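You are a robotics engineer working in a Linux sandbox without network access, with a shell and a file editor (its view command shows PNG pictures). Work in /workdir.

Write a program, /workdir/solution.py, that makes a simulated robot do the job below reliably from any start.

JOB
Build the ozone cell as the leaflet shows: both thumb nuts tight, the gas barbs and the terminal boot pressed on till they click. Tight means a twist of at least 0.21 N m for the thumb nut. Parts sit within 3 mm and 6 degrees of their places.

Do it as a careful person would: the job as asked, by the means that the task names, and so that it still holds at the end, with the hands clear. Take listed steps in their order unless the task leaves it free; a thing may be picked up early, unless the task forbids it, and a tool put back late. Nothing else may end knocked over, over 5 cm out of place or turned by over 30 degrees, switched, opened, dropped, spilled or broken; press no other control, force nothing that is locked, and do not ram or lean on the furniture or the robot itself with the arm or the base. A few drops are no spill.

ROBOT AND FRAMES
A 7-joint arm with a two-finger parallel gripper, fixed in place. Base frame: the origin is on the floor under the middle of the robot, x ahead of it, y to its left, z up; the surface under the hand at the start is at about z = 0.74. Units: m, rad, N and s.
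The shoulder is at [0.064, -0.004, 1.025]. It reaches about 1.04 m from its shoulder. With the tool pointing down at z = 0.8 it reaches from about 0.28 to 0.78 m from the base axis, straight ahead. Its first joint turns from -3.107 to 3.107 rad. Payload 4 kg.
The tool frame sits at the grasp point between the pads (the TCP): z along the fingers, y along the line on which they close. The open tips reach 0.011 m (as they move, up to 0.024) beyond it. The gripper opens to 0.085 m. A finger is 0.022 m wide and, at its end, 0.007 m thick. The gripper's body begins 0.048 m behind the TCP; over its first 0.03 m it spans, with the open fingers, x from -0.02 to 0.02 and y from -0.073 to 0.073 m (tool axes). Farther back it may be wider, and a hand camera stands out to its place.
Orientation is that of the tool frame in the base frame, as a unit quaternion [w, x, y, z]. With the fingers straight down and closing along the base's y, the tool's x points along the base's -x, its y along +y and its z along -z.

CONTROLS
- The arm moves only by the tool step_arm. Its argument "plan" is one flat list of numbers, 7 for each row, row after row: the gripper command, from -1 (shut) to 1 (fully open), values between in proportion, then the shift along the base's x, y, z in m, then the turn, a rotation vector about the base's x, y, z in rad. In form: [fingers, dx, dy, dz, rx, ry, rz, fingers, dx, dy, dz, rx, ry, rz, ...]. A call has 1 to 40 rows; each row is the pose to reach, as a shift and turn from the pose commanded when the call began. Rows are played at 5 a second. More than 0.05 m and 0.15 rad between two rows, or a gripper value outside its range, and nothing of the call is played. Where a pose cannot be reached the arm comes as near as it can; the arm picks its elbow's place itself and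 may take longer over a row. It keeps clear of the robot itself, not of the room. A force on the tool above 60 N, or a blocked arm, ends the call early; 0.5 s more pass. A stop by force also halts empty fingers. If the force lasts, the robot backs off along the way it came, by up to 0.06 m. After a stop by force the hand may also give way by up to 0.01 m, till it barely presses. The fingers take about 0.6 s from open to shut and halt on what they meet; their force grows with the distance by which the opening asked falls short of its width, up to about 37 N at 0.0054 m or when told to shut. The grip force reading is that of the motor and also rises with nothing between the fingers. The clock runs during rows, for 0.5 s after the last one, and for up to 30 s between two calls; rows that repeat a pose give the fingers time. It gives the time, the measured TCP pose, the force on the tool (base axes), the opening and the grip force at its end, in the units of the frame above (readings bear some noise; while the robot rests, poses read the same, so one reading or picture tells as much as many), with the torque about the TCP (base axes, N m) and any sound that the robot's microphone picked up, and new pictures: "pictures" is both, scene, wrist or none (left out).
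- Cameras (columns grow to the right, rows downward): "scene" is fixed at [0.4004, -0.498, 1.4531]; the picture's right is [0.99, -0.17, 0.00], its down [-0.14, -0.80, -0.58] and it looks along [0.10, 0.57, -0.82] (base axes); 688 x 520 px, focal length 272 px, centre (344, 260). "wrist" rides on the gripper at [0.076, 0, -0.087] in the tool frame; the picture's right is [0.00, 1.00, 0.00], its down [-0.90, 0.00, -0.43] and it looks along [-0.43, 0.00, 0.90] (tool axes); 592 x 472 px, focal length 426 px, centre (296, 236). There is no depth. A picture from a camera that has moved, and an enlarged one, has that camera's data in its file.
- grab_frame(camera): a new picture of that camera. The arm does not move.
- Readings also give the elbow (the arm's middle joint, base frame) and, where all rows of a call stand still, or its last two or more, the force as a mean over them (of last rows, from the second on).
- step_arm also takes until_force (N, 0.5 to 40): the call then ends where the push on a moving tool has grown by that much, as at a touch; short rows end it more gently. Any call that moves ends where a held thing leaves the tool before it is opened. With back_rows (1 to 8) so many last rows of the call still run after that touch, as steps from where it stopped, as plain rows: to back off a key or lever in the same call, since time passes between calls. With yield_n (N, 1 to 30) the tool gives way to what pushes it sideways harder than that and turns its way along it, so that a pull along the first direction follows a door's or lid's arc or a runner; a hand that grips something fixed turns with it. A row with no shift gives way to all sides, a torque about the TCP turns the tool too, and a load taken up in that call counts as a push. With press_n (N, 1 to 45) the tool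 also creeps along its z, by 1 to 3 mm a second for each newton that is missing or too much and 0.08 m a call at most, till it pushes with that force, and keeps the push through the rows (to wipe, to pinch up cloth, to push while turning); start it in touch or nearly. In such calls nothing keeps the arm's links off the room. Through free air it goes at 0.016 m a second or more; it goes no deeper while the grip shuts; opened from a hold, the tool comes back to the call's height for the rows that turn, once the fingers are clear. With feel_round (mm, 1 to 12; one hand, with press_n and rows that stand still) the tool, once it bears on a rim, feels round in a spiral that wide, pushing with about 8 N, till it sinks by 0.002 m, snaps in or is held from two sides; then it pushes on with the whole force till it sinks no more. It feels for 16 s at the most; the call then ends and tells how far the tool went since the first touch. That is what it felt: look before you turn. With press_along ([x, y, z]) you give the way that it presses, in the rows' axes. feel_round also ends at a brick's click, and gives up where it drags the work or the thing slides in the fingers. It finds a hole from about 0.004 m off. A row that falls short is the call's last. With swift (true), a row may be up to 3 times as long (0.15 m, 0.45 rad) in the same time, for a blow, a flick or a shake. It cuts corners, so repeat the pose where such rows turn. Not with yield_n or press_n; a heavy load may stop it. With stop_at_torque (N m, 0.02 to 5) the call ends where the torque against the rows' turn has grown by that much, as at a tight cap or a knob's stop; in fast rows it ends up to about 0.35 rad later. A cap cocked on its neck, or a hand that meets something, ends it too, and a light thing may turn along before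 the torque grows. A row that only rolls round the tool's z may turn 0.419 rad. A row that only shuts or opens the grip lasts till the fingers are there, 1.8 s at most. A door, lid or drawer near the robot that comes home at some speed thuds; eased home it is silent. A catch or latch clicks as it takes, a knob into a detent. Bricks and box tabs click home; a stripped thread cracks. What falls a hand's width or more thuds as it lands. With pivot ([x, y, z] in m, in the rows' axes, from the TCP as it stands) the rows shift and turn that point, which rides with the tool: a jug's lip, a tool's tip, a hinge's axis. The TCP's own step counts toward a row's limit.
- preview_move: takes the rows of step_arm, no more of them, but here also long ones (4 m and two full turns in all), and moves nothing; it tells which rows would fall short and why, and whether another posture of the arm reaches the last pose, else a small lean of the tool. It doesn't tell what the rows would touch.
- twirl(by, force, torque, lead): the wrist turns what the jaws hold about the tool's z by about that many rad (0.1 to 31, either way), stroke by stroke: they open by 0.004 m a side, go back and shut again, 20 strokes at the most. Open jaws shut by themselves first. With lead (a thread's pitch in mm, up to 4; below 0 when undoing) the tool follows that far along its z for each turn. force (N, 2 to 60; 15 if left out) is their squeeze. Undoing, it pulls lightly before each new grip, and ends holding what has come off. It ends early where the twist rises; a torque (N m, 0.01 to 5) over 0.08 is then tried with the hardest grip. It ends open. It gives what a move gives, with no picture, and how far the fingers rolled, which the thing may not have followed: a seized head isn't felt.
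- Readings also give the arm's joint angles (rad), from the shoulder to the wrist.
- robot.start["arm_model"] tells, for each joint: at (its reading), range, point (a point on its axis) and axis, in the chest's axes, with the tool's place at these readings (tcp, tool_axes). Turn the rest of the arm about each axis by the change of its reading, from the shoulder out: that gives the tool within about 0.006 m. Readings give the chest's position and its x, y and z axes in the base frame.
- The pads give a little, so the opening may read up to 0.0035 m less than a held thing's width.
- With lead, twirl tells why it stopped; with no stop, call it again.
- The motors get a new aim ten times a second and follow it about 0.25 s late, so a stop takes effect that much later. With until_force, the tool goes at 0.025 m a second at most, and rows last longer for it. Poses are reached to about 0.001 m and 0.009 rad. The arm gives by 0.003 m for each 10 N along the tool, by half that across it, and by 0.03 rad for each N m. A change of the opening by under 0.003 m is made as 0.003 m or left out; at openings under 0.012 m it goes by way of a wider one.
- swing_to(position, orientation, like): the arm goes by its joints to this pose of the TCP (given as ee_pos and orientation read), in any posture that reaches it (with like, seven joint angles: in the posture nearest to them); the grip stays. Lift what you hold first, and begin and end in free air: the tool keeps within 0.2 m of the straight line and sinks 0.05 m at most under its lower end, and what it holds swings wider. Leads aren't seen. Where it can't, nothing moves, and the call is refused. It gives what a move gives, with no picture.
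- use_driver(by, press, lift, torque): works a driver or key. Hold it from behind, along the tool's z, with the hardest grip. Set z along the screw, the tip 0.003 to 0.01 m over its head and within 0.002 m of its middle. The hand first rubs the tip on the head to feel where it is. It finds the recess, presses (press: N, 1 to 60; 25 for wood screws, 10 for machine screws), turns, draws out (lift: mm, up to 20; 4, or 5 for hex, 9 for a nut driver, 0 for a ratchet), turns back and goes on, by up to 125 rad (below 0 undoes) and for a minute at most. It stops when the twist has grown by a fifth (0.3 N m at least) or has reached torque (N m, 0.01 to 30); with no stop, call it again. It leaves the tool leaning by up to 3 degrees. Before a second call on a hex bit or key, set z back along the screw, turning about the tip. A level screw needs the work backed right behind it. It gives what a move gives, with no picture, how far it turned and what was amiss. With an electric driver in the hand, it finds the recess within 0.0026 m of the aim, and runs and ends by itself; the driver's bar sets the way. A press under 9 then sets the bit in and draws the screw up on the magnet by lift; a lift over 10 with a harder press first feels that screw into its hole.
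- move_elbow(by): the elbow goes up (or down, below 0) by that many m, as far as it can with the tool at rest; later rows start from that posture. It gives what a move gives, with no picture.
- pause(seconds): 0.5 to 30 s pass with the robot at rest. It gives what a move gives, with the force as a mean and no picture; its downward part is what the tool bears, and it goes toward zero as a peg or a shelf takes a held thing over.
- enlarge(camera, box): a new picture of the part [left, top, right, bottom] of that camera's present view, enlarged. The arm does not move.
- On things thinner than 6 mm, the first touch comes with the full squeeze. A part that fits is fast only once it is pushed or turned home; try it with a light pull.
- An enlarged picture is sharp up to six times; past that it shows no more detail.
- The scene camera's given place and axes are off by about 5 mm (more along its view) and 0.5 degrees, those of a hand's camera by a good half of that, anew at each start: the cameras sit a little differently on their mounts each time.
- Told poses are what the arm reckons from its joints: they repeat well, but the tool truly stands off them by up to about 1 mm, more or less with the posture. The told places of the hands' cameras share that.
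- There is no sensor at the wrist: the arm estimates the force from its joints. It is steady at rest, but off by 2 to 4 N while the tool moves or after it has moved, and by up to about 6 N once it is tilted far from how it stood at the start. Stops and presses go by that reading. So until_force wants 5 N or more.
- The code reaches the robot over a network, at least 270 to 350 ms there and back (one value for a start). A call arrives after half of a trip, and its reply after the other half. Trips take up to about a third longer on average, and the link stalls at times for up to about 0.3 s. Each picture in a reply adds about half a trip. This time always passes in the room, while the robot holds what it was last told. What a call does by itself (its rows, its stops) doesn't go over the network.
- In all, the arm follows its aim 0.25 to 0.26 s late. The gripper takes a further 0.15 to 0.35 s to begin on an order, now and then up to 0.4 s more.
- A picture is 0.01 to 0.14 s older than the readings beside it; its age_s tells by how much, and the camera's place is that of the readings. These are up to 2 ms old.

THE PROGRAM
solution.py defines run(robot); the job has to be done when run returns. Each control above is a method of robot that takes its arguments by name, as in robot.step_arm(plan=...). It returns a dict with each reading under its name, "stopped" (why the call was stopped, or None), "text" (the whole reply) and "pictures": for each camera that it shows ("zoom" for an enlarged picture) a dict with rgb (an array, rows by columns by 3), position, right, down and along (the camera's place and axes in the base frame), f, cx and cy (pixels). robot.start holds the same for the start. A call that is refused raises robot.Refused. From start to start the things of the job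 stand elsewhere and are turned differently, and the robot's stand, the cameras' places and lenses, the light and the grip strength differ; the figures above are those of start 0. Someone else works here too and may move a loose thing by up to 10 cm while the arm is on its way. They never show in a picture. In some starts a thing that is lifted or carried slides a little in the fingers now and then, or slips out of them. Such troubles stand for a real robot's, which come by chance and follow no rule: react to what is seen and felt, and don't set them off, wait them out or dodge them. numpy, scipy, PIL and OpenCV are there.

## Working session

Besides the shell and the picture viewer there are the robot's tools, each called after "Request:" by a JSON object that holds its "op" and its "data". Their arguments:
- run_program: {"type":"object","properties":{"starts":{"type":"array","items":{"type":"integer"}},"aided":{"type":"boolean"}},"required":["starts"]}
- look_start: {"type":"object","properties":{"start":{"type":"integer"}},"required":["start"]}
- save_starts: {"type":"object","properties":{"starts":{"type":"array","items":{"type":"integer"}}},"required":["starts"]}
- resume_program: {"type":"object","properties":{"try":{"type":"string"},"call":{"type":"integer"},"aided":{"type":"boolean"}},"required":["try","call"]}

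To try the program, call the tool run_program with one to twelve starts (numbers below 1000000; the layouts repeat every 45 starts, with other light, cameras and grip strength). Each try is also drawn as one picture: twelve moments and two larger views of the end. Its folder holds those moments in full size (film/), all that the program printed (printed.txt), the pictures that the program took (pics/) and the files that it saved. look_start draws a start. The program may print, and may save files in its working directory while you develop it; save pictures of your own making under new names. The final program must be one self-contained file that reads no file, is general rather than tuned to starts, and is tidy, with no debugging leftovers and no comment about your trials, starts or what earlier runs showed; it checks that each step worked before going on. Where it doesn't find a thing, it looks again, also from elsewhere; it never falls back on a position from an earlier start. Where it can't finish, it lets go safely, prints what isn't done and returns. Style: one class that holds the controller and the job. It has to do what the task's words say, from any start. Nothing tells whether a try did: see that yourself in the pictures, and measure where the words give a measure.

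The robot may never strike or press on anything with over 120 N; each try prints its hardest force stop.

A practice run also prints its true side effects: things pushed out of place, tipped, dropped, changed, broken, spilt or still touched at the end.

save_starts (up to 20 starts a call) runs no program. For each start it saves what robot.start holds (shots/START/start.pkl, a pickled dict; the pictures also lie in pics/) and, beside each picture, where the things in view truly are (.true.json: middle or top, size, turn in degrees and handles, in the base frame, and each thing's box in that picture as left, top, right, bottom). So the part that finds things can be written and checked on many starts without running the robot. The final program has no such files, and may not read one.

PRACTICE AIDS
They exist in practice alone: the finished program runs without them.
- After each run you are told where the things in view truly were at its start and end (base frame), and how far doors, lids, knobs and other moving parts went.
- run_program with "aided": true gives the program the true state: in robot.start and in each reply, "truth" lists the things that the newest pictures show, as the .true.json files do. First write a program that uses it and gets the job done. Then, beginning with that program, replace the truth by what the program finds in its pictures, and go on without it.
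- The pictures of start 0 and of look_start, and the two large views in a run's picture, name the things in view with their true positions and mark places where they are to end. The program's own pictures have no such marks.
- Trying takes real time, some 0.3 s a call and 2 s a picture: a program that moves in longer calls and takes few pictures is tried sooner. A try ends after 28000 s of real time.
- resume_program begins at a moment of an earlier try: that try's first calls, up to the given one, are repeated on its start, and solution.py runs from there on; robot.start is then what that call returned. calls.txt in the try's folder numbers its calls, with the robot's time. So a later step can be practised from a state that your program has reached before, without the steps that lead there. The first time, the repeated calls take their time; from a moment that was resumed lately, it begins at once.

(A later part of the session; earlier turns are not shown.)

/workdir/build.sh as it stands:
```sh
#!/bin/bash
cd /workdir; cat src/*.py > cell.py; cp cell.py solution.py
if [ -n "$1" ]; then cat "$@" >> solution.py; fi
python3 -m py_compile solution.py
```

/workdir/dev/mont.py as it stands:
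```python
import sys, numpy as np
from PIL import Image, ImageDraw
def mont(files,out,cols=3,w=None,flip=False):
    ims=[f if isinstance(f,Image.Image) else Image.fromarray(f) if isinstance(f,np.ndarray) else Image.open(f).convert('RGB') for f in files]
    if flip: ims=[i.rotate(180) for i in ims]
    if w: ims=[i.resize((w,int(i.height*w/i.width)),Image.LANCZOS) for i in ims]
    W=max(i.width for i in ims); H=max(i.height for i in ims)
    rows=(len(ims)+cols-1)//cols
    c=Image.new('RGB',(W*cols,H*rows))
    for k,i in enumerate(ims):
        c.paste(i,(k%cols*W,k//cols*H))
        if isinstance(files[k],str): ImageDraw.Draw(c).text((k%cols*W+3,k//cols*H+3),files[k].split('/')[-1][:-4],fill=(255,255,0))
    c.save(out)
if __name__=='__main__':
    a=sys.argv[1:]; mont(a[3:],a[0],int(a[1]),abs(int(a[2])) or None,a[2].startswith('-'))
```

```bash
cd /workdir; ./build.sh; cmp cell.py solution.py && echo plain; awk 'length>120' solution.py | wc -l; grep -c '^class ' solution.py; cp -r src /tmp/src_v2k; cp solution.py dev/solution_044.py; sed -n 1260,1643p solution.py
```

```text
plain
0
1
    def neighbours(self, thing):
        """The parts that may be in the way of taking a thing, the nearest first."""
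        points = carry(thing.pose, SKINS[thing.kind])
        others = [(self.distance(SHAPES[one.kind], one.pose, points).min(), one) for one in self.things
                  if one.kind in PARTS and one is not thing]
        return [one for distance, one in sorted(others, key=first) if distance < 0.04]

    def strokes(self, thing):
        """The options (cost, start, end) for the fingertips to shove a thing along a free way."""
        body, options = carry(thing.pose, SKINS[thing.kind]), []
        middle, topple = body.mean(0), (thing.kind, thing.rest) == TOPPLED
        levels = [body[:, 2].max() - 0.01] if topple else [body[:, 2].min() + 0.004, middle[2]]
        for heading in [np.pi / 2] if topple else np.arange(12) * np.pi / 6:
            frame = pose(middle * (1, 1, 0), (0, 0, np.arctan2(*thing.stand[1::-1, 0]) + heading))
            path = np.outer((0.015, 0.03, STROKE), frame[:3, 0]) + (0, 0, 0.002)
            if self.air_round(thing, body + path[:, None]).min() < -0.002 or not self.on_mat(middle + 2 * path[-1]):
                continue
            after, (x, y, z) = pose(middle + path[-1]), carry(inv(frame), body).T
            cost = 60 * (max(0.0, polar(after[:3, 3])[0] - 0.55) + max(0.0, 0.2 - gap(after, self.cell)))
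            for level, aside in product(levels, (0, 0.05, -0.05)):
                met = x[(np.abs(y - aside) < 0.007) & (z > level + 0.002)]
                options += [(cost + 100 * (level - levels[0] + run_up) + 10 * abs(aside),
                             *carry(frame, [(met.min() + ahead, aside, level) for ahead in (-run_up, STROKE)]))
                            for run_up in (0.018, 0.03) if len(met)]
        return options

    def rake(self, thing):
        """Shoves a thing with the shut fingers: in from afar, off the cell, or over; returns whether there was room."""
        bearing, points, others = polar(thing.stand[:3, 3])[1], self.obstacles(), self.obstacles(thing)
        hands = [(3 * lean + 0.3 * abs(turn), hand_pose((0, 0, 0), bearing + turn, lean))
                 for lean in (0, 0.3, 0.55, 0.8) for turn in np.arange(-4, 5) * np.pi / 5]
        hands = [(cost, pose(-fingertip(hand, 0)[0]) @ hand) for cost, hand in hands]
        for (_, start, end), (_, hand) in sorted(product(self.strokes(thing), hands), key=lambda x: x[0][0] + x[1][0]):
            start, end = pose(start) @ hand, pose(end) @ hand
            checks = [(start, points)] + [(row, others) for row in self.rows(start, end, 0.025)]
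            if all(self.effort(tool, lifted(tool, HOVER), 0, some) < 4 for tool, some in checks):
                self.travel(lifted(start, HOVER), 0)
                if not self.move(lifted(start, 0.04), stride=0.025):
                    self.move(start, end, until_force=8)
                self.move(lifted(self.aim, HOVER))
                self.forget(thing)
                self.search(thing.kind, thing.stand)
                return True
        return False

    def confirm(self, expected):
        """Looks whether a thing is still about where it was, and at its neighbours; returns it as it is seen now."""
        def best(sightings):
            return max((one for one in sightings if one and one.kind == expected.kind
                        and gap(one.stand, expected.stand) < 0.025), key=by_score, default=None)

        self.forget(expected)
        view = self.look()
        thing = (best(self.observe(view)) or best([self.make_out(view, expected)])
                 or best(one for one in self.scan(view, expected.kind) if one.score > 1.25))
        if thing is None:
            self.mirages.append(expected.stand)
            return None
        self.forget(*(one for one in self.things if self.overlap(one, thing)))
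        for other in self.things:
            if other.range > 0.4 and self.distance(SHAPES[other.kind], other.pose, thing.stand[None, :3, 3])[0] < 0.06:
                fitted = self.settle(view, other)
                if fitted.score - other.score > 0.6:
                    other.pose, other.stand = fitted.pose, fitted.stand
        self.things.append(thing)
        return thing

    def take(self, thing, tool, width):
        """Comes down on a thing, grips it and lifts it; returns whether it came along."""
        if angle_between(self.aim, tool) > 0.2 or abs(self.grip - width - PLAY) > 0.002:
            self.travel(lifted(tool, HOVER), width + PLAY)
        top = carry(thing.pose, SHAPES[thing.kind].corners)[:, 2].max(initial=TABLE + 0.025)
        above = lifted(tool, top + 0.005 - fingertip(tool, self.grip)[0][2])
        if self.move(lifted(tool, 0.07), above, stride=0.025) or self.move(tool, until_force=8):
            ends = [(0, side * (self.grip / 2 + 0.006), tip_reach(self.grip)) for side in (-1, 1)]
            self.snags = np.vstack([self.snags, carry(self.tool, ends)])
        else:
            self.move(tool, grip=width - 0.004 if thing.kind == 'seal' else 0)
            self.move(tool, tool)
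            self.held = self.hold(thing, self.tool, width)
            if self.holds():
                self.move(lifted(tool, 0.02), lifted(tool, HOVER), stride=0.025)
            if self.holds():
                self.forget(thing)
                self.snags, self.mirages = self.snags[:0], []
                return True
            self.astray.add(thing.kind)
            self.let_go(width)
        self.move(lifted(tool, HOVER))
        return False

    def let_go(self, width):
        """Opens the fingers just enough to clear a part."""
        self.held = None
        self.move(self.aim, grip=max(width + PLAY, self.width + 0.006))

    def park(self, rest, step=None):
        """Puts the held part down on the mat: so that it can then be taken for a step, or else back where it was."""
        held, points = self.held, self.obstacles()
        options, choices = self.parkings(held, rest, points), []
        while len(choices) < 20 and not any(effort < 6 for effort, _ in choices):
            _, choice = self.easiest(options, held.width, points)
            if choice is None:
                break
            options = [option for option in options if option[-1] is not choice]
            choices.append((self.plan(choice[1], step, may_shift=False).effort if step else 0, choice))
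        tool, parked = min(choices, key=first)[1] if choices else held.origin
        self.travel(lifted(tool, HOVER))
        if not self.holds():
            self.recover()
            return
        if not self.move(lifted(tool, 0.012), stride=0.025):
            self.move(tool, until_force=6)
        self.things.append(parked)
        self.let_go(held.width)
        self.move(lifted(tool, HOVER))

    def recover(self):
        """Looks for the part that has slipped out of the fingers."""
        held = self.held
        self.let_go(held.width)
        self.search(held.kind, self.tool)

    # ------------------------------------------------------------------ setting a part into the cell

    def seat(self, step):
        """The pose at which a step's part belongs, going by the part that guides it."""
        if step.guide == 'base':
            return self.cell @ step.place
        guide = next(one for one in self.built if one.kind == step.guide)
        mouth = np.array([*step.place[:2, 3], step.bite - TABLE])
        offset = carry(guide.place @ inv(guide.meant), mouth) - mouth
        return self.cell @ pose((*offset[:2], 0)) @ step.place

    def see_held(self, view):
        """Corrects the held part's pose in the hand; returns whether the view leaves no doubt about it."""
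        model, axes = SHAPES[self.held.kind], self.tool[:3, :3]
        squashed = self.tool @ np.diag([1, min(1.0, self.width / 0.034) if self.held.kind == 'seal' else 1, 1, 1])
        expected = squashed @ self.held.pose
        where, support = self.fit([view], model, expected, (0.0003, 0.0004, 0.0002, 0.003, 0.004, 0.004), axes, reach=5)
        slid, better = self.seek(view, model, expected, (0.003, 0.0004, 0.003, 0.01, 0.12, 0.01), axes)
        where = inv(squashed) @ (slid if better > support + 0.15 else where)
        if max(support, better) > 0.35:
            self.held.pose = pose(where[:3, 3], turn_between(np.eye(4), where))
        return max(support, better) > 0.35

    def see_base(self, view, screens):
        """Corrects the pose of the base, going by it and the parts fixed to it; returns whether it is about there."""
        model = joined([one for one in self.built if one.kind in FIXED])
        screens = screens + [(SHAPES[one.kind], self.cell @ one.place) for one in self.built if one.kind not in FIXED]
        if len(self.outline(view, model, self.cell, screens + view.screens)[0]) < 80:
            return False
        spread = np.array([0.0006, 0.0006, 0.0004, 0.001, 0.001, 0.003])
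        fits = [self.fit([view], model, self.cell, spread, screens=screens, reach=3)]
        if fits[0][1] < 0.7:
            fits.append(self.seek(view, model, self.cell, spread * (3.5, 3.5, 1.2, 1.5, 1.5, 2.5), screens=screens))
        where, support = fits[-1] if fits[-1][1] > fits[0][1] + 0.05 else fits[0]
        if support > 0.45:
            self.cell = where
        return support > 0.45

    def see_guide(self, view, step):
        """Corrects the place of the part that guides a step's part."""
        for guide in self.built[1:]:
            if guide.kind == step.guide:
                others = [(SHAPES[one.kind], self.cell @ one.place) for one in self.built if one is not guide]
                spread = (0.0005, 0.0005, 0.0002, 0.004, 0.004, 0.003)
                where, _ = self.fit([view], SHAPES[guide.kind], self.cell @ guide.place, spread,
                                    screens=others + self.load(), reach=3)
                guide.place = inv(self.cell) @ where

    def see_seat(self, view, step):
        """Corrects the place of a step's seat, from one side if the held part hides it; returns whether it is there."""
        hover, seen = self.aim, self.see_base(view, self.load())
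        if not seen:
            self.travel(max((lifted(hover, 0.02) @ pose((0, side, 0)) for side in (-0.06, 0.06)), key=self.slack))
            view = self.look()
            seen = self.see_base(view, self.load())
        if seen:
            self.see_guide(view, step)
        if gap(self.aim, hover) > 0.01:
            self.travel(hover)
        return seen

    def aligned(self, step):
        """The held part's goal, turned as little as may be from how it hangs now."""
        seat = self.seat(step)
        turn = seat[:3, :3].T @ (self.tool @ self.held.pose)[:3, :3]
        angle = np.arctan2(turn[1, 0] - turn[0, 1], turn[0, 0] + turn[1, 1])
        return seat @ spin(np.round(angle / np.pi) * np.pi if step.kind in ('head', 'fan') else angle)

    def foot(self):
        """The height of the held part's foot."""
        return (self.tool @ self.held.pose)[2, 3]

    def insert(self, step, goal):
        """Carries the held part to the cell and enters it; returns its goal, or None once the hand is empty again."""
        lost = False
        for attempt in range(5):
            hover = self.hover_over(goal @ inv(self.held.pose), step)
            self.travel(hover)
            if not self.holds():
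                break
            view = self.look()
            if not self.see_held(view):
                break
            lost = not self.see_seat(view, step) and not lost
            if lost:
                self.find_cell()
            elif self.holds() and angle_between(self.tool @ self.held.pose, self.aligned(step)) < 0.1:
                goal = self.enter(step, self.aligned(step), NUDGES[:13 if attempt else 7])
                if goal is not None:
                    return goal
                self.move(level_with(self.aim, hover))
            effort, goal = self.placing(self.held, step, self.obstacles())
            if effort == np.inf:
                break
        if self.holds():
            self.park(self.held.rest, step)
        else:
            self.recover()
        return None

    def enter(self, step, goal, nudges):
        """Brings the held part down until it has entered its seat or has slipped out over it.

        Returns the goal that let it in, or None."""
        tool, tight = goal @ inv(self.held.pose), step.kind == 'seal'
        to_bite = step.bite - goal[2, 3]
        self.move(level_with(tool, self.aim), lifted(tool, step.clear + 0.006 - goal[2, 3]), stride=0.02)
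        if tight and self.holds() and not self.move(lifted(tool, to_bite + 0.003), until_force=5):
            self.move(self.aim, grip=0)
        for along, across in nudges:
            nudge = pose(along * np.cross(tool[:3, 1], (0, 0, 1)) + across * tool[:3, 1])
            tried = nudge @ tool
            if along or across:
                self.move(lifted(level_with(tried, self.tool), 0.003))
            if self.holds():
                self.move(lifted(tried, to_bite - (0.02 if tight else 0.008)), until_force=18 if tight else 5)
            if not self.holds() or self.foot() < step.bite - (0.002 if tight else 0.004):
                self.cell = nudge @ self.cell
                return nudge @ goal
        return None

    def push(self, tool, force):
        """Pushes down to a little beyond a pose, till something clicks or bears a force; then eases off.

        A loaded arm pushes sideways too, which would jam the part, so it gives way to the force across."""
        clicks = self.clicks
        self.move(tool, until_force=float(np.clip(force - self.reply['ft_force'][2], 5, 30)))
        for _ in range(60):
            *across, down = self.reply['ft_force']
            if self.clicks > clicks or down > force - 2 or self.tool[2, 3] < tool[2, 3] - 0.004:
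                break
            self.move(pose((*(GIVE * (across - np.clip(across, -2, 2))), -0.004)) @ self.aim)
        self.move(pose((self.tool - self.aim)[:3, 3]) @ self.aim)

    def bring_home(self, step, tool):
        """Takes a part that has entered its seat as far as the grip is good for, and lets go of it."""
        if self.holds() and step.kind in (*RINGS, 'nut'):
            self.move(self.release_pose(tool, step), until_force=PARTS[step.kind].push)
        elif self.holds() and step.kind != 'seal':
            self.push(tool, PARTS[step.kind].push)
        self.let_go(PARTS[step.kind].width)

    def rise(self, step, place, tool):
        """Backs off and looks how far above its place in the cell a part sits; None where it isn't to be seen there."""
        hover, spread = self.hover_over(tool, step), (0.0008, 0.0008, 0.002, 0.01, 0.01, 0.004)
        self.move(level_with(self.aim, hover), grip=PARTS[step.kind].width + PLAY)
        for spot in (hover, pose((hover - tool)[:3, 3] * (1, 1, 0) + (0, 0, 0.04)) @ hover):
            self.travel(spot)
            view = self.look()
            self.see_base(view, [(SHAPES[step.kind], self.cell @ place)])
            goal, screens = self.cell @ place, self.assembly()
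            fits = [self.fit([view], SHAPES[step.kind], lifted(goal, height), spread, screens=screens, reach=3)
                    for height in np.arange(0, step.clear - step.height, 0.004)]
            where, support = max(fits, key=second)
            if support > 0.4:
                return where[2, 3] - goal[2, 3]
        return None

    def tamp(self, step, tool, start, end, force):
        """Presses a part down with the fingertips on its top, between two heights above a pose.

        Returns the height at which it bears the force, or None where nothing stops the fingers."""
        opening, hover = PARTS[step.kind].tamp, self.hover_over(tool, step)
        self.travel(hover, opening + PLAY)
        self.move(level_with(tool, hover))
        if self.move(lifted(tool, max(start, end) + 0.008), until_force=8):
            self.move(lifted(self.aim, 0.004))
        self.move(self.aim, grip=opening)
        self.push(lifted(tool, end), force)
        height = self.tool[2, 3] - tool[2, 3]
        self.move(lifted(self.aim, 0.004))
        self.move(self.aim, grip=opening + PLAY)
        self.move(level_with(self.aim, hover))
        return height if height > end - 0.003 else None

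    def tighten(self, goal):
        """Screws a nut that sits on its stud down till the twist is as wanted; returns False where the nut is gone."""
        width = PARTS['nut'].width
        place = (*goal[:2, 3], NUT_GRIP_HEIGHT + tip_reach(width))
        self.travel(lifted(hand_pose(place, polar(place)[1], 0), 0.025), width + PLAY)
        for squeeze in (15, 15, 15, 25, 25, 25, 30, 30):
            grip = hand_pose(place, np.arctan2(*self.tool[1::-1, 0]), 0)
            self.move(lifted(grip, max(0.0, self.aim[2, 3] - grip[2, 3])), grip=width + PLAY)
            if self.move(grip, until_force=8):
                break
            self.note(self.robot.twirl(by=31.0, force=squeeze, lead=THREAD_PITCH, torque=NUT_TORQUE))
            self.aim, stop = self.tool, self.reply['stopped'] or ''
            if 'torque' in stop or 'nothing' in stop:
                self.move(self.aim, grip=width + PLAY)
                self.move(lifted(self.aim, 0.04))
                return 'torque' in stop
        self.move(lifted(self.aim, 0.04), grip=width + PLAY)
        raise RuntimeError('the nut does not get tight')

    def secure(self, step, goal):
        """Brings a part that has entered its seat home and checks it, by sight or else by touch.

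        Returns the part's place in the cell, or None where it isn't there."""
        handling, clicks = PARTS[step.kind], self.clicks
        tool, place = goal @ inv(self.held.pose), inv(self.cell) @ goal
        self.bring_home(step, tool)
        if step.kind == 'nut' and (self.rise(step, place, tool) is None or not self.tighten(self.cell @ place)):
            return None
        pressed = self.clicks > clicks if step.kind in CLICKING else step.kind != 'seal'
        for attempt in range(4):
            rise = self.rise(step, place, tool)
            if pressed and rise is not None and rise < handling.leeway:
                return place
            start = step.clear - step.height if rise is None else rise
            tool, end = self.tamping(step, self.cell @ place, start)
            height = self.tamp(step, tool, start, end, min(handling.push + 6 * attempt, 54))
            if height is None and rise is None:
                return None
            # Where the fingers can't take the first seal all the way down, the tube does that.
            if (height is not None and height < 0.0028) or (step is STEPS[0] and (end > 0 or attempt == 2)):
                return place
            pressed = True
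        raise RuntimeError(f'the {step.kind} does not go home')

    def install(self, step):
        """Sets a step's part into the cell, and fetches it again whenever it is lost on the way."""
        for _ in range(8):
            goal = self.insert(step, self.fetch(step))
            if goal is None:
                continue
            place = self.secure(step, goal)
            if place is not None:
                self.built.append(SimpleNamespace(kind=step.kind, place=place, meant=place))
                return
            self.find_cell()
            self.search(step.kind)
        raise RuntimeError(f'the {step.kind} does not go into its place')

    # ------------------------------------------------------------------ the job

    def withdraw(self):
        """Leaves the hand empty, open and clear of the work."""
        if self.held and self.holds():
            self.move(lifted(self.aim, max(0.0, TABLE + 0.175 - self.foot())))
            self.park(self.held.rest)
        self.held = None
        self.look_down(0.45, polar(self.tool[:3, 3])[1], 1.3)

    def work(self):
        """Builds the cell step by step, and tells how far it got."""
        try:
            self.survey()
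            for step in STEPS:
                self.install(step)
            print('The cell is built: both nuts are tight, and the boot, the barbs and the fan are home.')
        except (RuntimeError, self.robot.Refused) as trouble:
            left = ', '.join(step.kind for step in STEPS[max(0, len(self.built) - 1):])
            print(f'The cell is not finished, as {trouble}. Not done: {left}.')
        try:
            self.withdraw()
        except (RuntimeError, self.robot.Refused) as trouble:
            print(f'The hand could not withdraw, as {trouble}.')


def run(robot):
    OzoneCell(robot).work()
```

Request:
{"op": "run_program", "data": {"starts": [450,1000,1001,1002,1003,1004,1005,1006,1007,1008,1009,1010]}}

```text
start 450: the program ran to its end; ended at 1369 s after 553 calls; force stops 0; side effects: none; picture: runs/045_start450/film.png
truly, at the start (base frame, m): cell base middle [0.624, -0.101, 0.819], turned -90.0 degrees; tube seal middle [0.398, 0.15, 0.744], turned 107.0 degrees; tube seal middle [0.336, 0.389, 0.744], turned -118.0 degrees; ceramic tube middle [0.685, -0.247, 0.782], turned 139.0 degrees; cooling disc middle [0.41, 0.392, 0.745], turned 178.0 degrees; cell spacer middle [0.479, 0.152, 0.744], turned 131.0 degrees; cooling disc middle [0.361, 0.298, 0.745], turned 86.0 degrees; cell spacer middle [0.323, -0.111, 0.744], turned -146.0 degrees; cooling disc middle [0.519, 0.298, 0.745], turned 129.0 degrees; cell spacer middle [0.653, 0.06, 0.744], turned -62.0 degrees; cooling disc middle [0.665, 0.355, 0.745], turned -86.0 degrees; cell spacer middle [0.525, 0.452, 0.744], turned -1.0 degrees; cooling disc middle [0.616, 0.216, 0.745], turned 106.0 degrees; cell head middle [0.509, -0.32, 0.75], turned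 -99.0 degrees; cell fan middle [0.487, -0.478, 0.77], turned -114.0 degrees; thumb nut middle [0.45, 0.061, 0.747], turned 22.0 degrees
truly, at the end (base frame, m): cell base middle [0.624, -0.101, 0.819], turned -90.0 degrees; cooling disc middle [0.61, -0.1, 0.809], turned -179.0 degrees; cooling disc middle [0.61, -0.101, 0.827], turned 85.0 degrees; cooling disc middle [0.609, -0.101, 0.792], turned 74.0 degrees; cooling disc middle [0.61, -0.101, 0.845], turned -85.0 degrees; cooling disc middle [0.609, -0.101, 0.774], turned 102.0 degrees; cell head middle [0.61, -0.101, 0.872], turned -90.0 degrees; cell fan middle [0.67, -0.101, 0.791], turned -90.0 degrees; thumb nut middle [0.609, -0.033, 0.884], turned 97.0 degrees; gas barb middle [0.61, -0.134, 0.891], turned -169.0 degrees; thumb nut middle [0.609, -0.169, 0.884], turned -51.0 degrees; gas barb middle [0.61, -0.068, 0.891], turned 88.0 degrees; terminal boot middle [0.609, -0.101, 0.892], turned -165.0 degrees
The cell is built: both nuts are tight, and the boot, the barbs and the fan are home.

start 1000: the program ran to its end; ended at 1540 s after 608 calls; force stops 0; side effects: cell barb1 on the floor; picture: runs/045_start1000/film.png
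truly, at the start (base frame, m): cell base middle [0.541, -0.005, 0.819], turned -98.0 degrees; tube seal middle [0.546, 0.136, 0.744], turned 93.0 degrees; tube seal middle [0.386, 0.053, 0.744], turned 114.0 degrees; ceramic tube middle [0.382, -0.051, 0.782], turned 1.0 degrees; cooling disc middle [0.4, 0.308, 0.745], turned 104.0 degrees; cell spacer middle [0.663, 0.087, 0.744], turned -4.0 degrees; cooling disc middle [0.556, 0.222, 0.745], turned 175.0 degrees; cell spacer middle [0.408, 0.428, 0.744], turned -83.0 degrees; cooling disc middle [0.463, 0.195, 0.745], turned 110.0 degrees; cell spacer middle [0.557, 0.364, 0.744], turned 151.0 degrees; cooling disc middle [0.602, 0.471, 0.745], turned 20.0 degrees; cell spacer middle [0.304, 0.16, 0.744], turned 137.0 degrees; cooling disc middle [0.652, 0.326, 0.745], turned -125.0 degrees; cell head middle [0.385, -0.306, 0.75], turned 168.0 degrees; cell fan middle [0.398, -0.436, 0.77], turned -102.0 degrees; thumb nut middle [0.516, -0.492, 0.747], turned 133.0 degrees
truly, at the end (base frame, m): cell base middle [0.542, -0.006, 0.819], turned -98.0 degrees; cooling disc middle [0.527, -0.003, 0.792], turned 80.0 degrees; cooling disc middle [0.527, -0.003, 0.809], turned 166.0 degrees; cooling disc middle [0.527, -0.003, 0.774], turned 96.0 degrees; cooling disc middle [0.527, -0.003, 0.845], turned 27.0 degrees; cooling disc middle [0.526, -0.003, 0.827], turned -136.0 degrees; cell head middle [0.527, -0.004, 0.872], turned -98.0 degrees; cell fan middle [0.398, -0.436, 0.77], turned -102.0 degrees; thumb nut middle [0.536, 0.064, 0.884], turned 56.0 degrees; gas barb middle [0.532, 0.029, 0.891], turned 136.0 degrees; thumb nut middle [0.517, -0.071, 0.884], turned -113.0 degrees; terminal boot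 middle [0.527, -0.004, 0.892], turned -128.0 degrees
The cell is not finished, as the barb could not be taken. Not done: barb, fan.

start 1001: the program ran to its end; ended at 1196 s after 461 calls; force stops 0; side effects: none; picture: runs/045_start1001/film.png
truly, at the start (base frame, m): cell base middle [0.516, 0.116, 0.819], turned -10.0 degrees; tube seal middle [0.669, 0.228, 0.744], turned 61.0 degrees; tube seal middle [0.718, 0.428, 0.744], turned -96.0 degrees; ceramic tube middle [0.696, -0.162, 0.782], turned -30.0 degrees; cooling disc middle [0.359, 0.409, 0.745], turned -156.0 degrees; cell spacer middle [0.455, 0.291, 0.744], turned -13.0 degrees; cooling disc middle [0.464, 0.42, 0.745], turned -179.0 degrees; cell spacer middle [0.375, 0.172, 0.744], turned 164.0 degrees; cooling disc middle [0.551, 0.379, 0.745], turned 5.0 degrees; cell spacer middle [0.555, 0.46, 0.744], turned 148.0 degrees; cooling disc middle [0.397, 0.603, 0.745], turned -40.0 degrees; cell spacer middle [0.521, 0.289, 0.744], turned -55.0 degrees; cooling disc middle [0.644, 0.499, 0.745], turned 140.0 degrees; cell head middle [0.656, -0.004, 0.75], turned -91.0 degrees; cell fan middle [0.334, -0.311, 0.77], turned -99.0 degrees; thumb nut middle [0.427, -0.207, 0.747], turned -11.0 degrees
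truly, at the end (base frame, m): cell base middle [0.516, 0.116, 0.819], turned -10.0 degrees; cooling disc middle [0.514, 0.102, 0.792], turned -160.0 degrees; cooling disc middle [0.514, 0.101, 0.809], turned 169.0 degrees; cooling disc middle [0.514, 0.101, 0.774], turned -18.0 degrees; cooling disc middle [0.514, 0.101, 0.845], turned -66.0 degrees; cooling disc middle [0.514, 0.101, 0.827], turned 95.0 degrees; cell head middle [0.514, 0.1, 0.872], turned 170.0 degrees; cell fan middle [0.524, 0.16, 0.791], turned -10.0 degrees; thumb nut middle [0.581, 0.089, 0.884], turned -32.0 degrees; gas barb middle [0.481, 0.106, 0.891], turned -117.0 degrees; thumb nut middle [0.447, 0.112, 0.884], turned -71.0 degrees; gas barb middle [0.546, 0.094, 0.891], turned -87.0 degrees; terminal boot middle [0.514, 0.101, 0.892], turned -115.0 degrees
The cell is built: both nuts are tight, and the boot, the barbs and the fan are home.

start 1002: the program ran to its end; ended at 1367 s after 557 calls; force stops 0; side effects: none; picture: runs/045_start1002/film.png
truly, at the start (base frame, m): cell base middle [0.581, 0.082, 0.819], turned -90.0 degrees; tube seal middle [0.671, 0.233, 0.744], turned 157.0 degrees; tube seal middle [0.431, 0.236, 0.744], turned 22.0 degrees; ceramic tube middle [0.473, 0.056, 0.782], turned -55.0 degrees; cooling disc middle [0.47, 0.427, 0.745], turned 61.0 degrees; cell spacer middle [0.39, 0.084, 0.744], turned 158.0 degrees; cooling disc middle [0.4, 0.327, 0.745], turned -175.0 degrees; cell spacer middle [0.461, 0.122, 0.744], turned -135.0 degrees; cooling disc middle [0.447, 0.52, 0.745], turned -19.0 degrees; cell spacer middle [0.626, -0.079, 0.744], turned -68.0 degrees; cooling disc middle [0.57, 0.31, 0.745], turned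 -164.0 degrees; cell spacer middle [0.702, 0.102, 0.744], turned -14.0 degrees; cooling disc middle [0.588, 0.421, 0.745], turned 113.0 degrees; cell head middle [0.485, -0.206, 0.75], turned -81.0 degrees; cell fan middle [0.615, -0.373, 0.77], turned -93.0 degrees; thumb nut middle [0.428, -0.069, 0.747], turned 139.0 degrees
truly, at the end (base frame, m): cell base middle [0.581, 0.082, 0.819], turned -90.0 degrees; cooling disc middle [0.566, 0.083, 0.809], turned 64.0 degrees; cooling disc middle [0.566, 0.083, 0.774], turned 164.0 degrees; cooling disc middle [0.566, 0.082, 0.827], turned -15.0 degrees; cooling disc middle [0.566, 0.083, 0.845], turned -165.0 degrees; cooling disc middle [0.566, 0.083, 0.792], turned 110.0 degrees; cell head middle [0.567, 0.083, 0.872], turned 90.0 degrees; cell fan middle [0.627, 0.082, 0.791], turned 90.0 degrees; thumb nut middle [0.566, 0.15, 0.884], turned 48.0 degrees; gas barb middle [0.567, 0.05, 0.891], turned -167.0 degrees; thumb nut middle [0.566, 0.014, 0.884], turned 176.0 degrees; gas barb middle [0.567, 0.116, 0.891], turned 149.0 degrees; terminal boot middle [0.566, 0.082, 0.892], turned -132.0 degrees
The cell is built: both nuts are tight, and the boot, the barbs and the fan are home.

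start 1003: the program ran to its end; ended at 1320 s after 513 calls; force stops 0; side effects: none; picture: runs/045_start1003/film.png
truly, at the start (base frame, m): cell base middle [0.539, -0.054, 0.819], turned 2.0 degrees; tube seal middle [0.447, 0.1, 0.744], turned -119.0 degrees; tube seal middle [0.652, 0.151, 0.744], turned -90.0 degrees; ceramic tube middle [0.506, -0.454, 0.782], turned 71.0 degrees; cooling disc middle [0.521, 0.087, 0.745], turned 168.0 degrees; cell spacer middle [0.359, 0.087, 0.744], turned -130.0 degrees; cooling disc middle [0.524, 0.335, 0.745], turned 97.0 degrees; cell spacer middle [0.655, 0.059, 0.744], turned -153.0 degrees; cooling disc middle [0.429, 0.304, 0.745], turned 74.0 degrees; cell spacer middle [0.358, 0.222, 0.744], turned 47.0 degrees; cooling disc middle [0.502, 0.205, 0.745], turned -19.0 degrees; cell spacer middle [0.639, 0.339, 0.744], turned -146.0 degrees; cooling disc middle [0.496, 0.456, 0.745], turned 61.0 degrees; cell head middle [0.469, -0.307, 0.75], turned 98.0 degrees; cell fan middle [0.36, -0.425, 0.77], turned -53.0 degrees; thumb nut middle [0.391, -0.078, 0.747], turned -64.0 degrees
truly, at the end (base frame, m): cell base middle [0.539, -0.054, 0.819], turned 3.0 degrees; cooling disc middle [0.539, -0.069, 0.809], turned 172.0 degrees; cooling disc middle [0.539, -0.069, 0.827], turned 97.0 degrees; cooling disc middle [0.539, -0.068, 0.792], turned 61.0 degrees; cooling disc middle [0.539, -0.069, 0.774], turned -55.0 degrees; cooling disc middle [0.539, -0.069, 0.845], turned 64.0 degrees; cell head middle [0.54, -0.069, 0.872], turned -178.0 degrees; cell fan middle [0.537, -0.009, 0.791], turned -178.0 degrees; thumb nut middle [0.607, -0.066, 0.884], turned 46.0 degrees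; gas barb middle [0.573, -0.068, 0.891], turned 135.0 degrees; thumb nut middle [0.471, -0.072, 0.884], turned 136.0 degrees; gas barb middle [0.507, -0.071, 0.891], turned 92.0 degrees; terminal boot middle [0.539, -0.069, 0.892], turned 92.0 degrees
The cell is built: both nuts are tight, and the boot, the barbs and the fan are home.

start 1004: the program ran to its end; ended at 1310 s after 517 calls; force stops 0; side effects: none; picture: runs/045_start1004/film.png
truly, at the start (base frame, m): cell base middle [0.539, 0.109, 0.819], turned -92.0 degrees; tube seal middle [0.516, -0.04, 0.744], turned 36.0 degrees; tube seal middle [0.649, 0.178, 0.744], turned -76.0 degrees; ceramic tube middle [0.655, -0.034, 0.782], turned -169.0 degrees; cooling disc middle [0.633, 0.259, 0.745], turned -175.0 degrees; cell spacer middle [0.491, 0.395, 0.744], turned -103.0 degrees; cooling disc middle [0.5, 0.313, 0.745], turned -100.0 degrees; cell spacer middle [0.365, 0.001, 0.744], turned -137.0 degrees; cooling disc middle [0.391, 0.419, 0.745], turned 31.0 degrees; cell spacer middle [0.367, 0.55, 0.744], turned 148.0 degrees; cooling disc middle [0.455, 0.525, 0.745], turned -111.0 degrees; cell spacer middle [0.654, 0.346, 0.744], turned -24.0 degrees; cooling disc middle [0.699, 0.432, 0.745], turned -157.0 degrees; cell head middle [0.43, -0.135, 0.75], turned -92.0 degrees; cell fan middle [0.366, -0.249, 0.77], turned -123.0 degrees; thumb nut middle [0.643, 0.036, 0.747], turned 75.0 degrees
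truly, at the end (base frame, m): cell base middle [0.539, 0.108, 0.819], turned -92.0 degrees; cooling disc middle [0.524, 0.109, 0.774], turned -175.0 degrees; cooling disc middle [0.523, 0.108, 0.827], turned -108.0 degrees; cooling disc middle [0.524, 0.108, 0.792], turned 29.0 degrees; cooling disc middle [0.524, 0.108, 0.809], turned -105.0 degrees; cooling disc middle [0.524, 0.108, 0.845], turned -129.0 degrees; cell head middle [0.525, 0.11, 0.872], turned -92.0 degrees; cell fan middle [0.585, 0.107, 0.791], turned -92.0 degrees; thumb nut middle [0.522, 0.041, 0.884], turned 13.0 degrees; gas barb middle [0.526, 0.143, 0.891], turned 145.0 degrees; thumb nut middle [0.527, 0.177, 0.884], turned -111.0 degrees; gas barb middle [0.524, 0.077, 0.891], turned -89.0 degrees; terminal boot middle [0.524, 0.109, 0.892], turned -135.0 degrees
The cell is built: both nuts are tight, and the boot, the barbs and the fan are home.

start 1005: the program ran to its end; ended at 1233 s after 484 calls; force stops 0; side effects: none; picture: runs/045_start1005/film.png
truly, at the start (base frame, m): cell base middle [0.67, -0.065, 0.819], turned -72.0 degrees; tube seal middle [0.523, 0.31, 0.744], turned 43.0 degrees; tube seal middle [0.431, 0.039, 0.744], turned 38.0 degrees; ceramic tube middle [0.542, -0.129, 0.782], turned -170.0 degrees; cooling disc middle [0.753, 0.105, 0.745], turned 154.0 degrees; cell spacer middle [0.511, 0.233, 0.744], turned 173.0 degrees; cooling disc middle [0.645, 0.39, 0.745], turned 2.0 degrees; cell spacer middle [0.732, 0.19, 0.744], turned -25.0 degrees; cooling disc middle [0.597, 0.109, 0.745], turned -52.0 degrees; cell spacer middle [0.486, -0.093, 0.744], turned -77.0 degrees; cooling disc middle [0.811, 0.218, 0.745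], turned 8.0 degrees; cell spacer middle [0.526, 0.013, 0.744], turned 150.0 degrees; cooling disc middle [0.504, 0.119, 0.745], turned 155.0 degrees; cell head middle [0.634, -0.566, 0.75], turned 153.0 degrees; cell fan middle [0.42, -0.428, 0.77], turned -85.0 degrees; thumb nut middle [0.755, -0.23, 0.747], turned 11.0 degrees
truly, at the end (base frame, m): cell base middle [0.67, -0.065, 0.819], turned -72.0 degrees; cooling disc middle [0.656, -0.069, 0.809], turned 152.0 degrees; cooling disc middle [0.656, -0.069, 0.845], turned 4.0 degrees; cooling disc middle [0.655, -0.069, 0.792], turned -60.0 degrees; cooling disc middle [0.655, -0.069, 0.827], turned -50.0 degrees; cooling disc middle [0.655, -0.069, 0.774], turned 146.0 degrees; cell head middle [0.655, -0.069, 0.872], turned 107.0 degrees; cell fan middle [0.713, -0.051, 0.791], turned -73.0 degrees; thumb nut middle [0.635, -0.005, 0.884], turned 20.0 degrees; gas barb middle [0.646, -0.038, 0.891], turned -174.0 degrees; thumb nut middle [0.676, -0.134, 0.884], turned -74.0 degrees; gas barb middle [0.665, -0.101, 0.891], turned -147.0 degrees; terminal boot middle [0.656, -0.069, 0.892], turned -148.0 degrees
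The cell is built: both nuts are tight, and the boot, the barbs and the fan are home.

start 1006: the program ran to its end; ended at 1307 s after 523 calls; force stops 0; side effects: none; picture: runs/045_start1006/film.png
truly, at the start (base frame, m): cell base middle [0.614, 0.092, 0.819], turned -91.0 degrees; tube seal middle [0.73, 0.105, 0.744], turned -98.0 degrees; tube seal middle [0.651, -0.093, 0.744], turned 4.0 degrees; ceramic tube middle [0.43, -0.031, 0.782], turned -160.0 degrees; cooling disc middle [0.463, 0.447, 0.745], turned 3.0 degrees; cell spacer middle [0.548, 0.251, 0.744], turned 22.0 degrees; cooling disc middle [0.365, 0.135, 0.745], turned 157.0 degrees; cell spacer middle [0.462, 0.241, 0.744], turned -101.0 degrees; cooling disc middle [0.592, 0.349, 0.745], turned 48.0 degrees; cell spacer middle [0.685, 0.269, 0.744], turned 76.0 degrees; cooling disc middle [0.452, 0.106, 0.745], turned -82.0 degrees; cell spacer middle [0.527, -0.037, 0.744], turned -89.0 degrees; cooling disc middle [0.713, 0.467, 0.745], turned 50.0 degrees; cell head middle [0.523, -0.137, 0.75], turned 175.0 degrees; cell fan middle [0.364, -0.264, 0.77], turned -68.0 degrees; thumb nut middle [0.39, -0.08, 0.747], turned -77.0 degrees
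truly, at the end (base frame, m): cell base middle [0.614, 0.092, 0.819], turned -91.0 degrees; cooling disc middle [0.6, 0.092, 0.809], turned 6.0 degrees; cooling disc middle [0.599, 0.092, 0.792], turned 160.0 degrees; cooling disc middle [0.6, 0.092, 0.827], turned 42.0 degrees; cooling disc middle [0.599, 0.092, 0.774], turned -76.0 degrees; cooling disc middle [0.6, 0.092, 0.845], turned 76.0 degrees; cell head middle [0.6, 0.093, 0.872], turned -91.0 degrees; cell fan middle [0.659, 0.092, 0.791], turned -91.0 degrees; thumb nut middle [0.6, 0.16, 0.884], turned -166.0 degrees; gas barb middle [0.6, 0.126, 0.891], turned 150.0 degrees; thumb nut middle [0.598, 0.024, 0.884], turned -159.0 degrees; gas barb middle [0.599, 0.06, 0.891], turned -104.0 degrees; terminal boot middle [0.599, 0.092, 0.892], turned 175.0 degrees
The cell is built: both nuts are tight, and the boot, the barbs and the fan are home.

start 1007: the program ran to its end; ended at 1331 s after 520 calls; force stops 0; side effects: none; picture: runs/045_start1007/film.png
truly, at the start (base frame, m): cell base middle [0.634, 0.011, 0.819], turned -118.0 degrees; tube seal middle [0.441, -0.06, 0.744], turned -84.0 degrees; tube seal middle [0.497, 0.397, 0.744], turned -137.0 degrees; ceramic tube middle [0.419, -0.231, 0.782], turned -91.0 degrees; cooling disc middle [0.447, 0.531, 0.745], turned -125.0 degrees; cell spacer middle [0.489, 0.231, 0.744], turned 25.0 degrees; cooling disc middle [0.676, 0.203, 0.745], turned -53.0 degrees; cell spacer middle [0.639, 0.482, 0.744], turned 71.0 degrees; cooling disc middle [0.693, 0.379, 0.745], turned -100.0 degrees; cell spacer middle [0.566, 0.159, 0.744], turned 10.0 degrees; cooling disc middle [0.413, 0.315, 0.745], turned -86.0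 degrees; cell spacer middle [0.4, 0.232, 0.744], turned 26.0 degrees; cooling disc middle [0.6, 0.378, 0.745], turned -4.0 degrees; cell head middle [0.417, 0.086, 0.75], turned 64.0 degrees; cell fan middle [0.366, -0.22, 0.77], turned -124.0 degrees; thumb nut middle [0.479, -0.154, 0.747], turned 167.0 degrees
truly, at the end (base frame, m): cell base middle [0.635, 0.011, 0.819], turned -118.0 degrees; cooling disc middle [0.621, 0.018, 0.845], turned -122.0 degrees; cooling disc middle [0.62, 0.018, 0.792], turned -44.0 degrees; cooling disc middle [0.621, 0.017, 0.809], turned -97.0 degrees; cooling disc middle [0.62, 0.018, 0.774], turned -112.0 degrees; cooling disc middle [0.621, 0.018, 0.827], turned -33.0 degrees; cell head middle [0.622, 0.019, 0.872], turned 62.0 degrees; cell fan middle [0.676, -0.009, 0.791], turned -118.0 degrees; thumb nut middle [0.653, 0.078, 0.884], turned 95.0 degrees; gas barb middle [0.637, 0.048, 0.891], turned 152.0 degrees; thumb nut middle [0.59, -0.042, 0.884], turned 134.0 degrees; gas barb middle [0.607, -0.011, 0.891], turned 111.0 degrees; terminal boot middle [0.622, 0.018, 0.892], turned 137.0 degrees
The cell is built: both nuts are tight, and the boot, the barbs and the fan are home.

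start 1008: the program ran to its end; ended at 1251 s after 496 calls; force stops 1, the hardest at 60 N; side effects: none; picture: runs/045_start1008/film.png
truly, at the start (base frame, m): cell base middle [0.643, -0.097, 0.819], turned 113.0 degrees; tube seal middle [0.424, -0.093, 0.744], turned 112.0 degrees; tube seal middle [0.562, 0.377, 0.744], turned -60.0 degrees; ceramic tube middle [0.615, -0.468, 0.782], turned 135.0 degrees; cooling disc middle [0.408, 0.013, 0.745], turned -55.0 degrees; cell spacer middle [0.646, 0.355, 0.744], turned -8.0 degrees; cooling disc middle [0.511, 0.076, 0.745], turned -78.0 degrees; cell spacer middle [0.671, 0.169, 0.744], turned 109.0 degrees; cooling disc middle [0.345, 0.276, 0.745], turned -10.0 degrees; cell spacer middle [0.505, -0.07, 0.744], turned 149.0 degrees; cooling disc middle [0.456, 0.307, 0.745], turned 8.0 degrees; cell spacer middle [0.715, 0.281, 0.744], turned -42.0 degrees; cooling disc middle [0.4, 0.154, 0.745], turned -95.0 degrees; cell head middle [0.365, -0.437, 0.75], turned -104.0 degrees; cell fan middle [0.491, -0.365, 0.77], turned -102.0 degrees; thumb nut middle [0.737, -0.299, 0.747], turned 129.0 degrees
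truly, at the end (base frame, m): cell base middle [0.643, -0.097, 0.819], turned 113.0 degrees; cooling disc middle [0.656, -0.091, 0.774], turned -55.0 degrees; cooling disc middle [0.657, -0.091, 0.827], turned -91.0 degrees; cooling disc middle [0.656, -0.091, 0.809], turned 1.0 degrees; cooling disc middle [0.656, -0.092, 0.845], turned 3.0 degrees; cooling disc middle [0.656, -0.092, 0.792], turned -119.0 degrees; cell head middle [0.657, -0.091, 0.872], turned -67.0 degrees; cell fan middle [0.602, -0.115, 0.791], turned 113.0 degrees; thumb nut middle [0.684, -0.154, 0.884], turned 140.0 degrees; gas barb middle [0.671, -0.122, 0.891], turned -154.0 degrees; thumb nut middle [0.63, -0.029, 0.884], turned 169.0 degrees; gas barb middle [0.644, -0.061, 0.891], turned -162.0 degrees; terminal boot middle [0.657, -0.092, 0.892], turned -156.0 degrees
The cell is built: both nuts are tight, and the boot, the barbs and the fan are home.

start 1009: the program ran to its end; ended at 1219 s after 483 calls; force stops 0; side effects: none; picture: runs/045_start1009/film.png
truly, at the start (base frame, m): cell base middle [0.579, -0.031, 0.819], turned -41.0 degrees; tube seal middle [0.507, 0.272, 0.744], turned 4.0 degrees; tube seal middle [0.355, -0.14, 0.744], turned 101.0 degrees; ceramic tube middle [0.403, -0.324, 0.782], turned -157.0 degrees; cooling disc middle [0.4, 0.175, 0.745], turned -170.0 degrees; cell spacer middle [0.336, 0.397, 0.744], turned -99.0 degrees; cooling disc middle [0.387, -0.011, 0.745], turned 132.0 degrees; cell spacer middle [0.42, 0.09, 0.744], turned 38.0 degrees; cooling disc middle [0.371, 0.288, 0.745], turned 166.0 degrees; cell spacer middle [0.322, 0.166, 0.744], turned -31.0 degrees; cooling disc middle [0.621,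 0.156, 0.745], turned 116.0 degrees; cell spacer middle [0.481, 0.385, 0.744], turned 64.0 degrees; cooling disc middle [0.651, 0.295, 0.745], turned 167.0 degrees; cell head middle [0.504, -0.338, 0.75], turned -93.0 degrees; cell fan middle [0.491, -0.548, 0.77], turned -121.0 degrees; thumb nut middle [0.513, -0.205, 0.747], turned -46.0 degrees
truly, at the end (base frame, m): cell base middle [0.579, -0.031, 0.819], turned -41.0 degrees; cooling disc middle [0.569, -0.042, 0.792], turned -175.0 degrees; cooling disc middle [0.569, -0.042, 0.809], turned 98.0 degrees; cooling disc middle [0.568, -0.042, 0.827], turned 155.0 degrees; cooling disc middle [0.569, -0.041, 0.774], turned 104.0 degrees; cooling disc middle [0.569, -0.043, 0.845], turned 156.0 degrees; cell head middle [0.569, -0.042, 0.872], turned -41.0 degrees; cell fan middle [0.609, 0.003, 0.791], turned 139.0 degrees; thumb nut middle [0.517, 0.002, 0.884], turned -25.0 degrees; gas barb middle [0.594, -0.064, 0.891], turned -120.0 degrees; thumb nut middle [0.62, -0.087, 0.884], turned -64.0 degrees; gas barb middle [0.544, -0.021, 0.891], turned -131.0 degrees; terminal boot middle [0.569, -0.043, 0.892], turned -145.0 degrees
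The cell is built: both nuts are tight, and the boot, the barbs and the fan are home.

start 1010: the program ran to its end; ended at 1218 s after 513 calls; force stops 0; side effects: none; picture: runs/045_start1010/film.png
truly, at the start (base frame, m): cell base middle [0.541, 0.113, 0.819], turned -92.0 degrees; tube seal middle [0.653, 0.188, 0.744], turned -114.0 degrees; tube seal middle [0.751, 0.233, 0.744], turned 58.0 degrees; ceramic tube middle [0.674, 0.112, 0.782], turned -2.0 degrees; cooling disc middle [0.645, 0.619, 0.745], turned -52.0 degrees; cell spacer middle [0.346, 0.293, 0.744], turned 19.0 degrees; cooling disc middle [0.424, 0.201, 0.745], turned -81.0 degrees; cell spacer middle [0.551, 0.338, 0.744], turned 131.0 degrees; cooling disc middle [0.644, 0.396, 0.745], turned 2.0 degrees; cell spacer middle [0.443, 0.297, 0.744], turned -118.0 degrees; cooling disc middle [0.438, 0.507, 0.745], turned -69.0 degrees; cell spacer middle [0.608, 0.276, 0.744], turned 175.0 degrees; cooling disc middle [0.578, 0.527, 0.745], turned 71.0 degrees; cell head middle [0.449, -0.127, 0.75], turned 74.0 degrees; cell fan middle [0.357, -0.293, 0.77], turned -90.0 degrees; thumb nut middle [0.564, -0.049, 0.747], turned -132.0 degrees
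truly, at the end (base frame, m): cell base middle [0.541, 0.113, 0.819], turned -92.0 degrees; cooling disc middle [0.526, 0.113, 0.845], turned -9.0 degrees; cooling disc middle [0.527, 0.113, 0.774], turned -78.0 degrees; cooling disc middle [0.526, 0.113, 0.792], turned -1.0 degrees; cooling disc middle [0.527, 0.113, 0.827], turned -73.0 degrees; cooling disc middle [0.526, 0.114, 0.809], turned 68.0 degrees; cell head middle [0.526, 0.114, 0.872], turned 88.0 degrees; cell fan middle [0.587, 0.112, 0.791], turned -92.0 degrees; thumb nut middle [0.528, 0.181, 0.884], turned -174.0 degrees; gas barb middle [0.527, 0.147, 0.891], turned 164.0 degrees; thumb nut middle [0.524, 0.046, 0.884], turned 62.0 degrees; gas barb middle [0.525, 0.081, 0.891], turned -88.0 degrees; terminal boot middle [0.526, 0.113, 0.892], turned -121.0 degrees
The cell is built: both nuts are tight, and the boot, the barbs and the fan are home.
```

```bash
cd /workdir; cmp solution.py dev/solution_044.py && echo same; cat dev/looks.py dev/around.py; python3 dev/looks.py 045
```

```text
same
import sys, json, glob, os, numpy as np
for d in sorted(glob.glob(f'runs/{sys.argv[1]}_start*')):
    L=[]
    for f in sorted(glob.glob(d+'/pics/*_wrist.json')):
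        j=json.load(open(f)); L.append((int(os.path.basename(f).split('_')[0]), np.array(j['position']), np.array(j['along'])))
    L.sort(key=lambda x:x[0])
    high=[(n,p) for n,p,a in L[12:] if a[2]<-0.999 and min(abs(p[2]-h) for h in (1.2,1.18,1.35,1.3))<0.004]
    print(d, len(L), 'search looks:', [(n, round(float(p[2]),2)) for n,p in high])
import sys,glob,os
sys.path.insert(0,'/workdir/dev')
from mont import mont
run=sys.argv[1]; out=[]
for a in sys.argv[2:]:
    s,n=a.split(':'); n=int(n)
    fs=sorted(glob.glob(f'/workdir/runs/{run}_start{s}/pics/*_wrist.png'),key=lambda f:int(os.path.basename(f).split('_')[0]))
    i=[int(os.path.basename(f).split('_')[0]) for f in fs].index(n)
    out+=fs[i-2:i+2]; print(s,[os.path.basename(f)[:3] for f in fs[i-2:i+2]])
mont(out,'/tmp/a.png',4,380)
runs/045_start1000 121 search looks: [(537, 1.2), (539, 1.2), (545, 1.2), (547, 1.2), (566, 1.2), (568, 1.2), (570, 1.35), (572, 1.35), (575, 1.35), (577, 1.35), (579, 1.35), (581, 1.35), (583, 1.35), (585, 1.18), (587, 1.18), (589, 1.18), (591, 1.18), (593, 1.18), (595, 1.18), (598, 1.18), (600, 1.18), (602, 1.18), (604, 1.18), (606, 1.18), (608, 1.18), (610, 1.18), (612, 1.18), (614, 1.18), (616, 1.18), (619, 1.2), (621, 1.2), (623, 1.2), (625, 1.2), (627, 1.2), (629, 1.2), (631, 1.2), (633, 1.2), (635, 1.2), (637, 1.2), (639, 1.2), (641, 1.2), (644, 1.2), (646, 1.2), (648, 1.2), (650, 1.2), (652, 1.2), (654, 1.2), (656, 1.2), (658, 1.2), (660, 1.2), (662, 1.2), (664, 1.2), (666, 1.3)]
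runs/045_start1001 72 search looks: [(515, 1.3)]
runs/045_start1002 81 search looks: [(287, 1.2), (454, 1.2), (614, 1.3)]
runs/045_start1003 75 search looks: [(569, 1.3)]
runs/045_start1004 76 search looks: [(574, 1.3)]
runs/045_start1005 72 search looks: [(538, 1.3)]
runs/045_start1006 75 search looks: [(579, 1.3)]
runs/045_start1007 75 search looks: [(577, 1.3)]
runs/045_start1008 73 search looks: [(551, 1.3)]
runs/045_start1009 74 search looks: [(204, 1.2), (537, 1.3)]
runs/045_start1010 74 search looks: [(568, 1.3)]
runs/045_start450 84 search looks: [(78, 1.2), (80, 1.2), (83, 1.2), (85, 1.2), (88, 1.2), (90, 1.2), (611, 1.3)]
```

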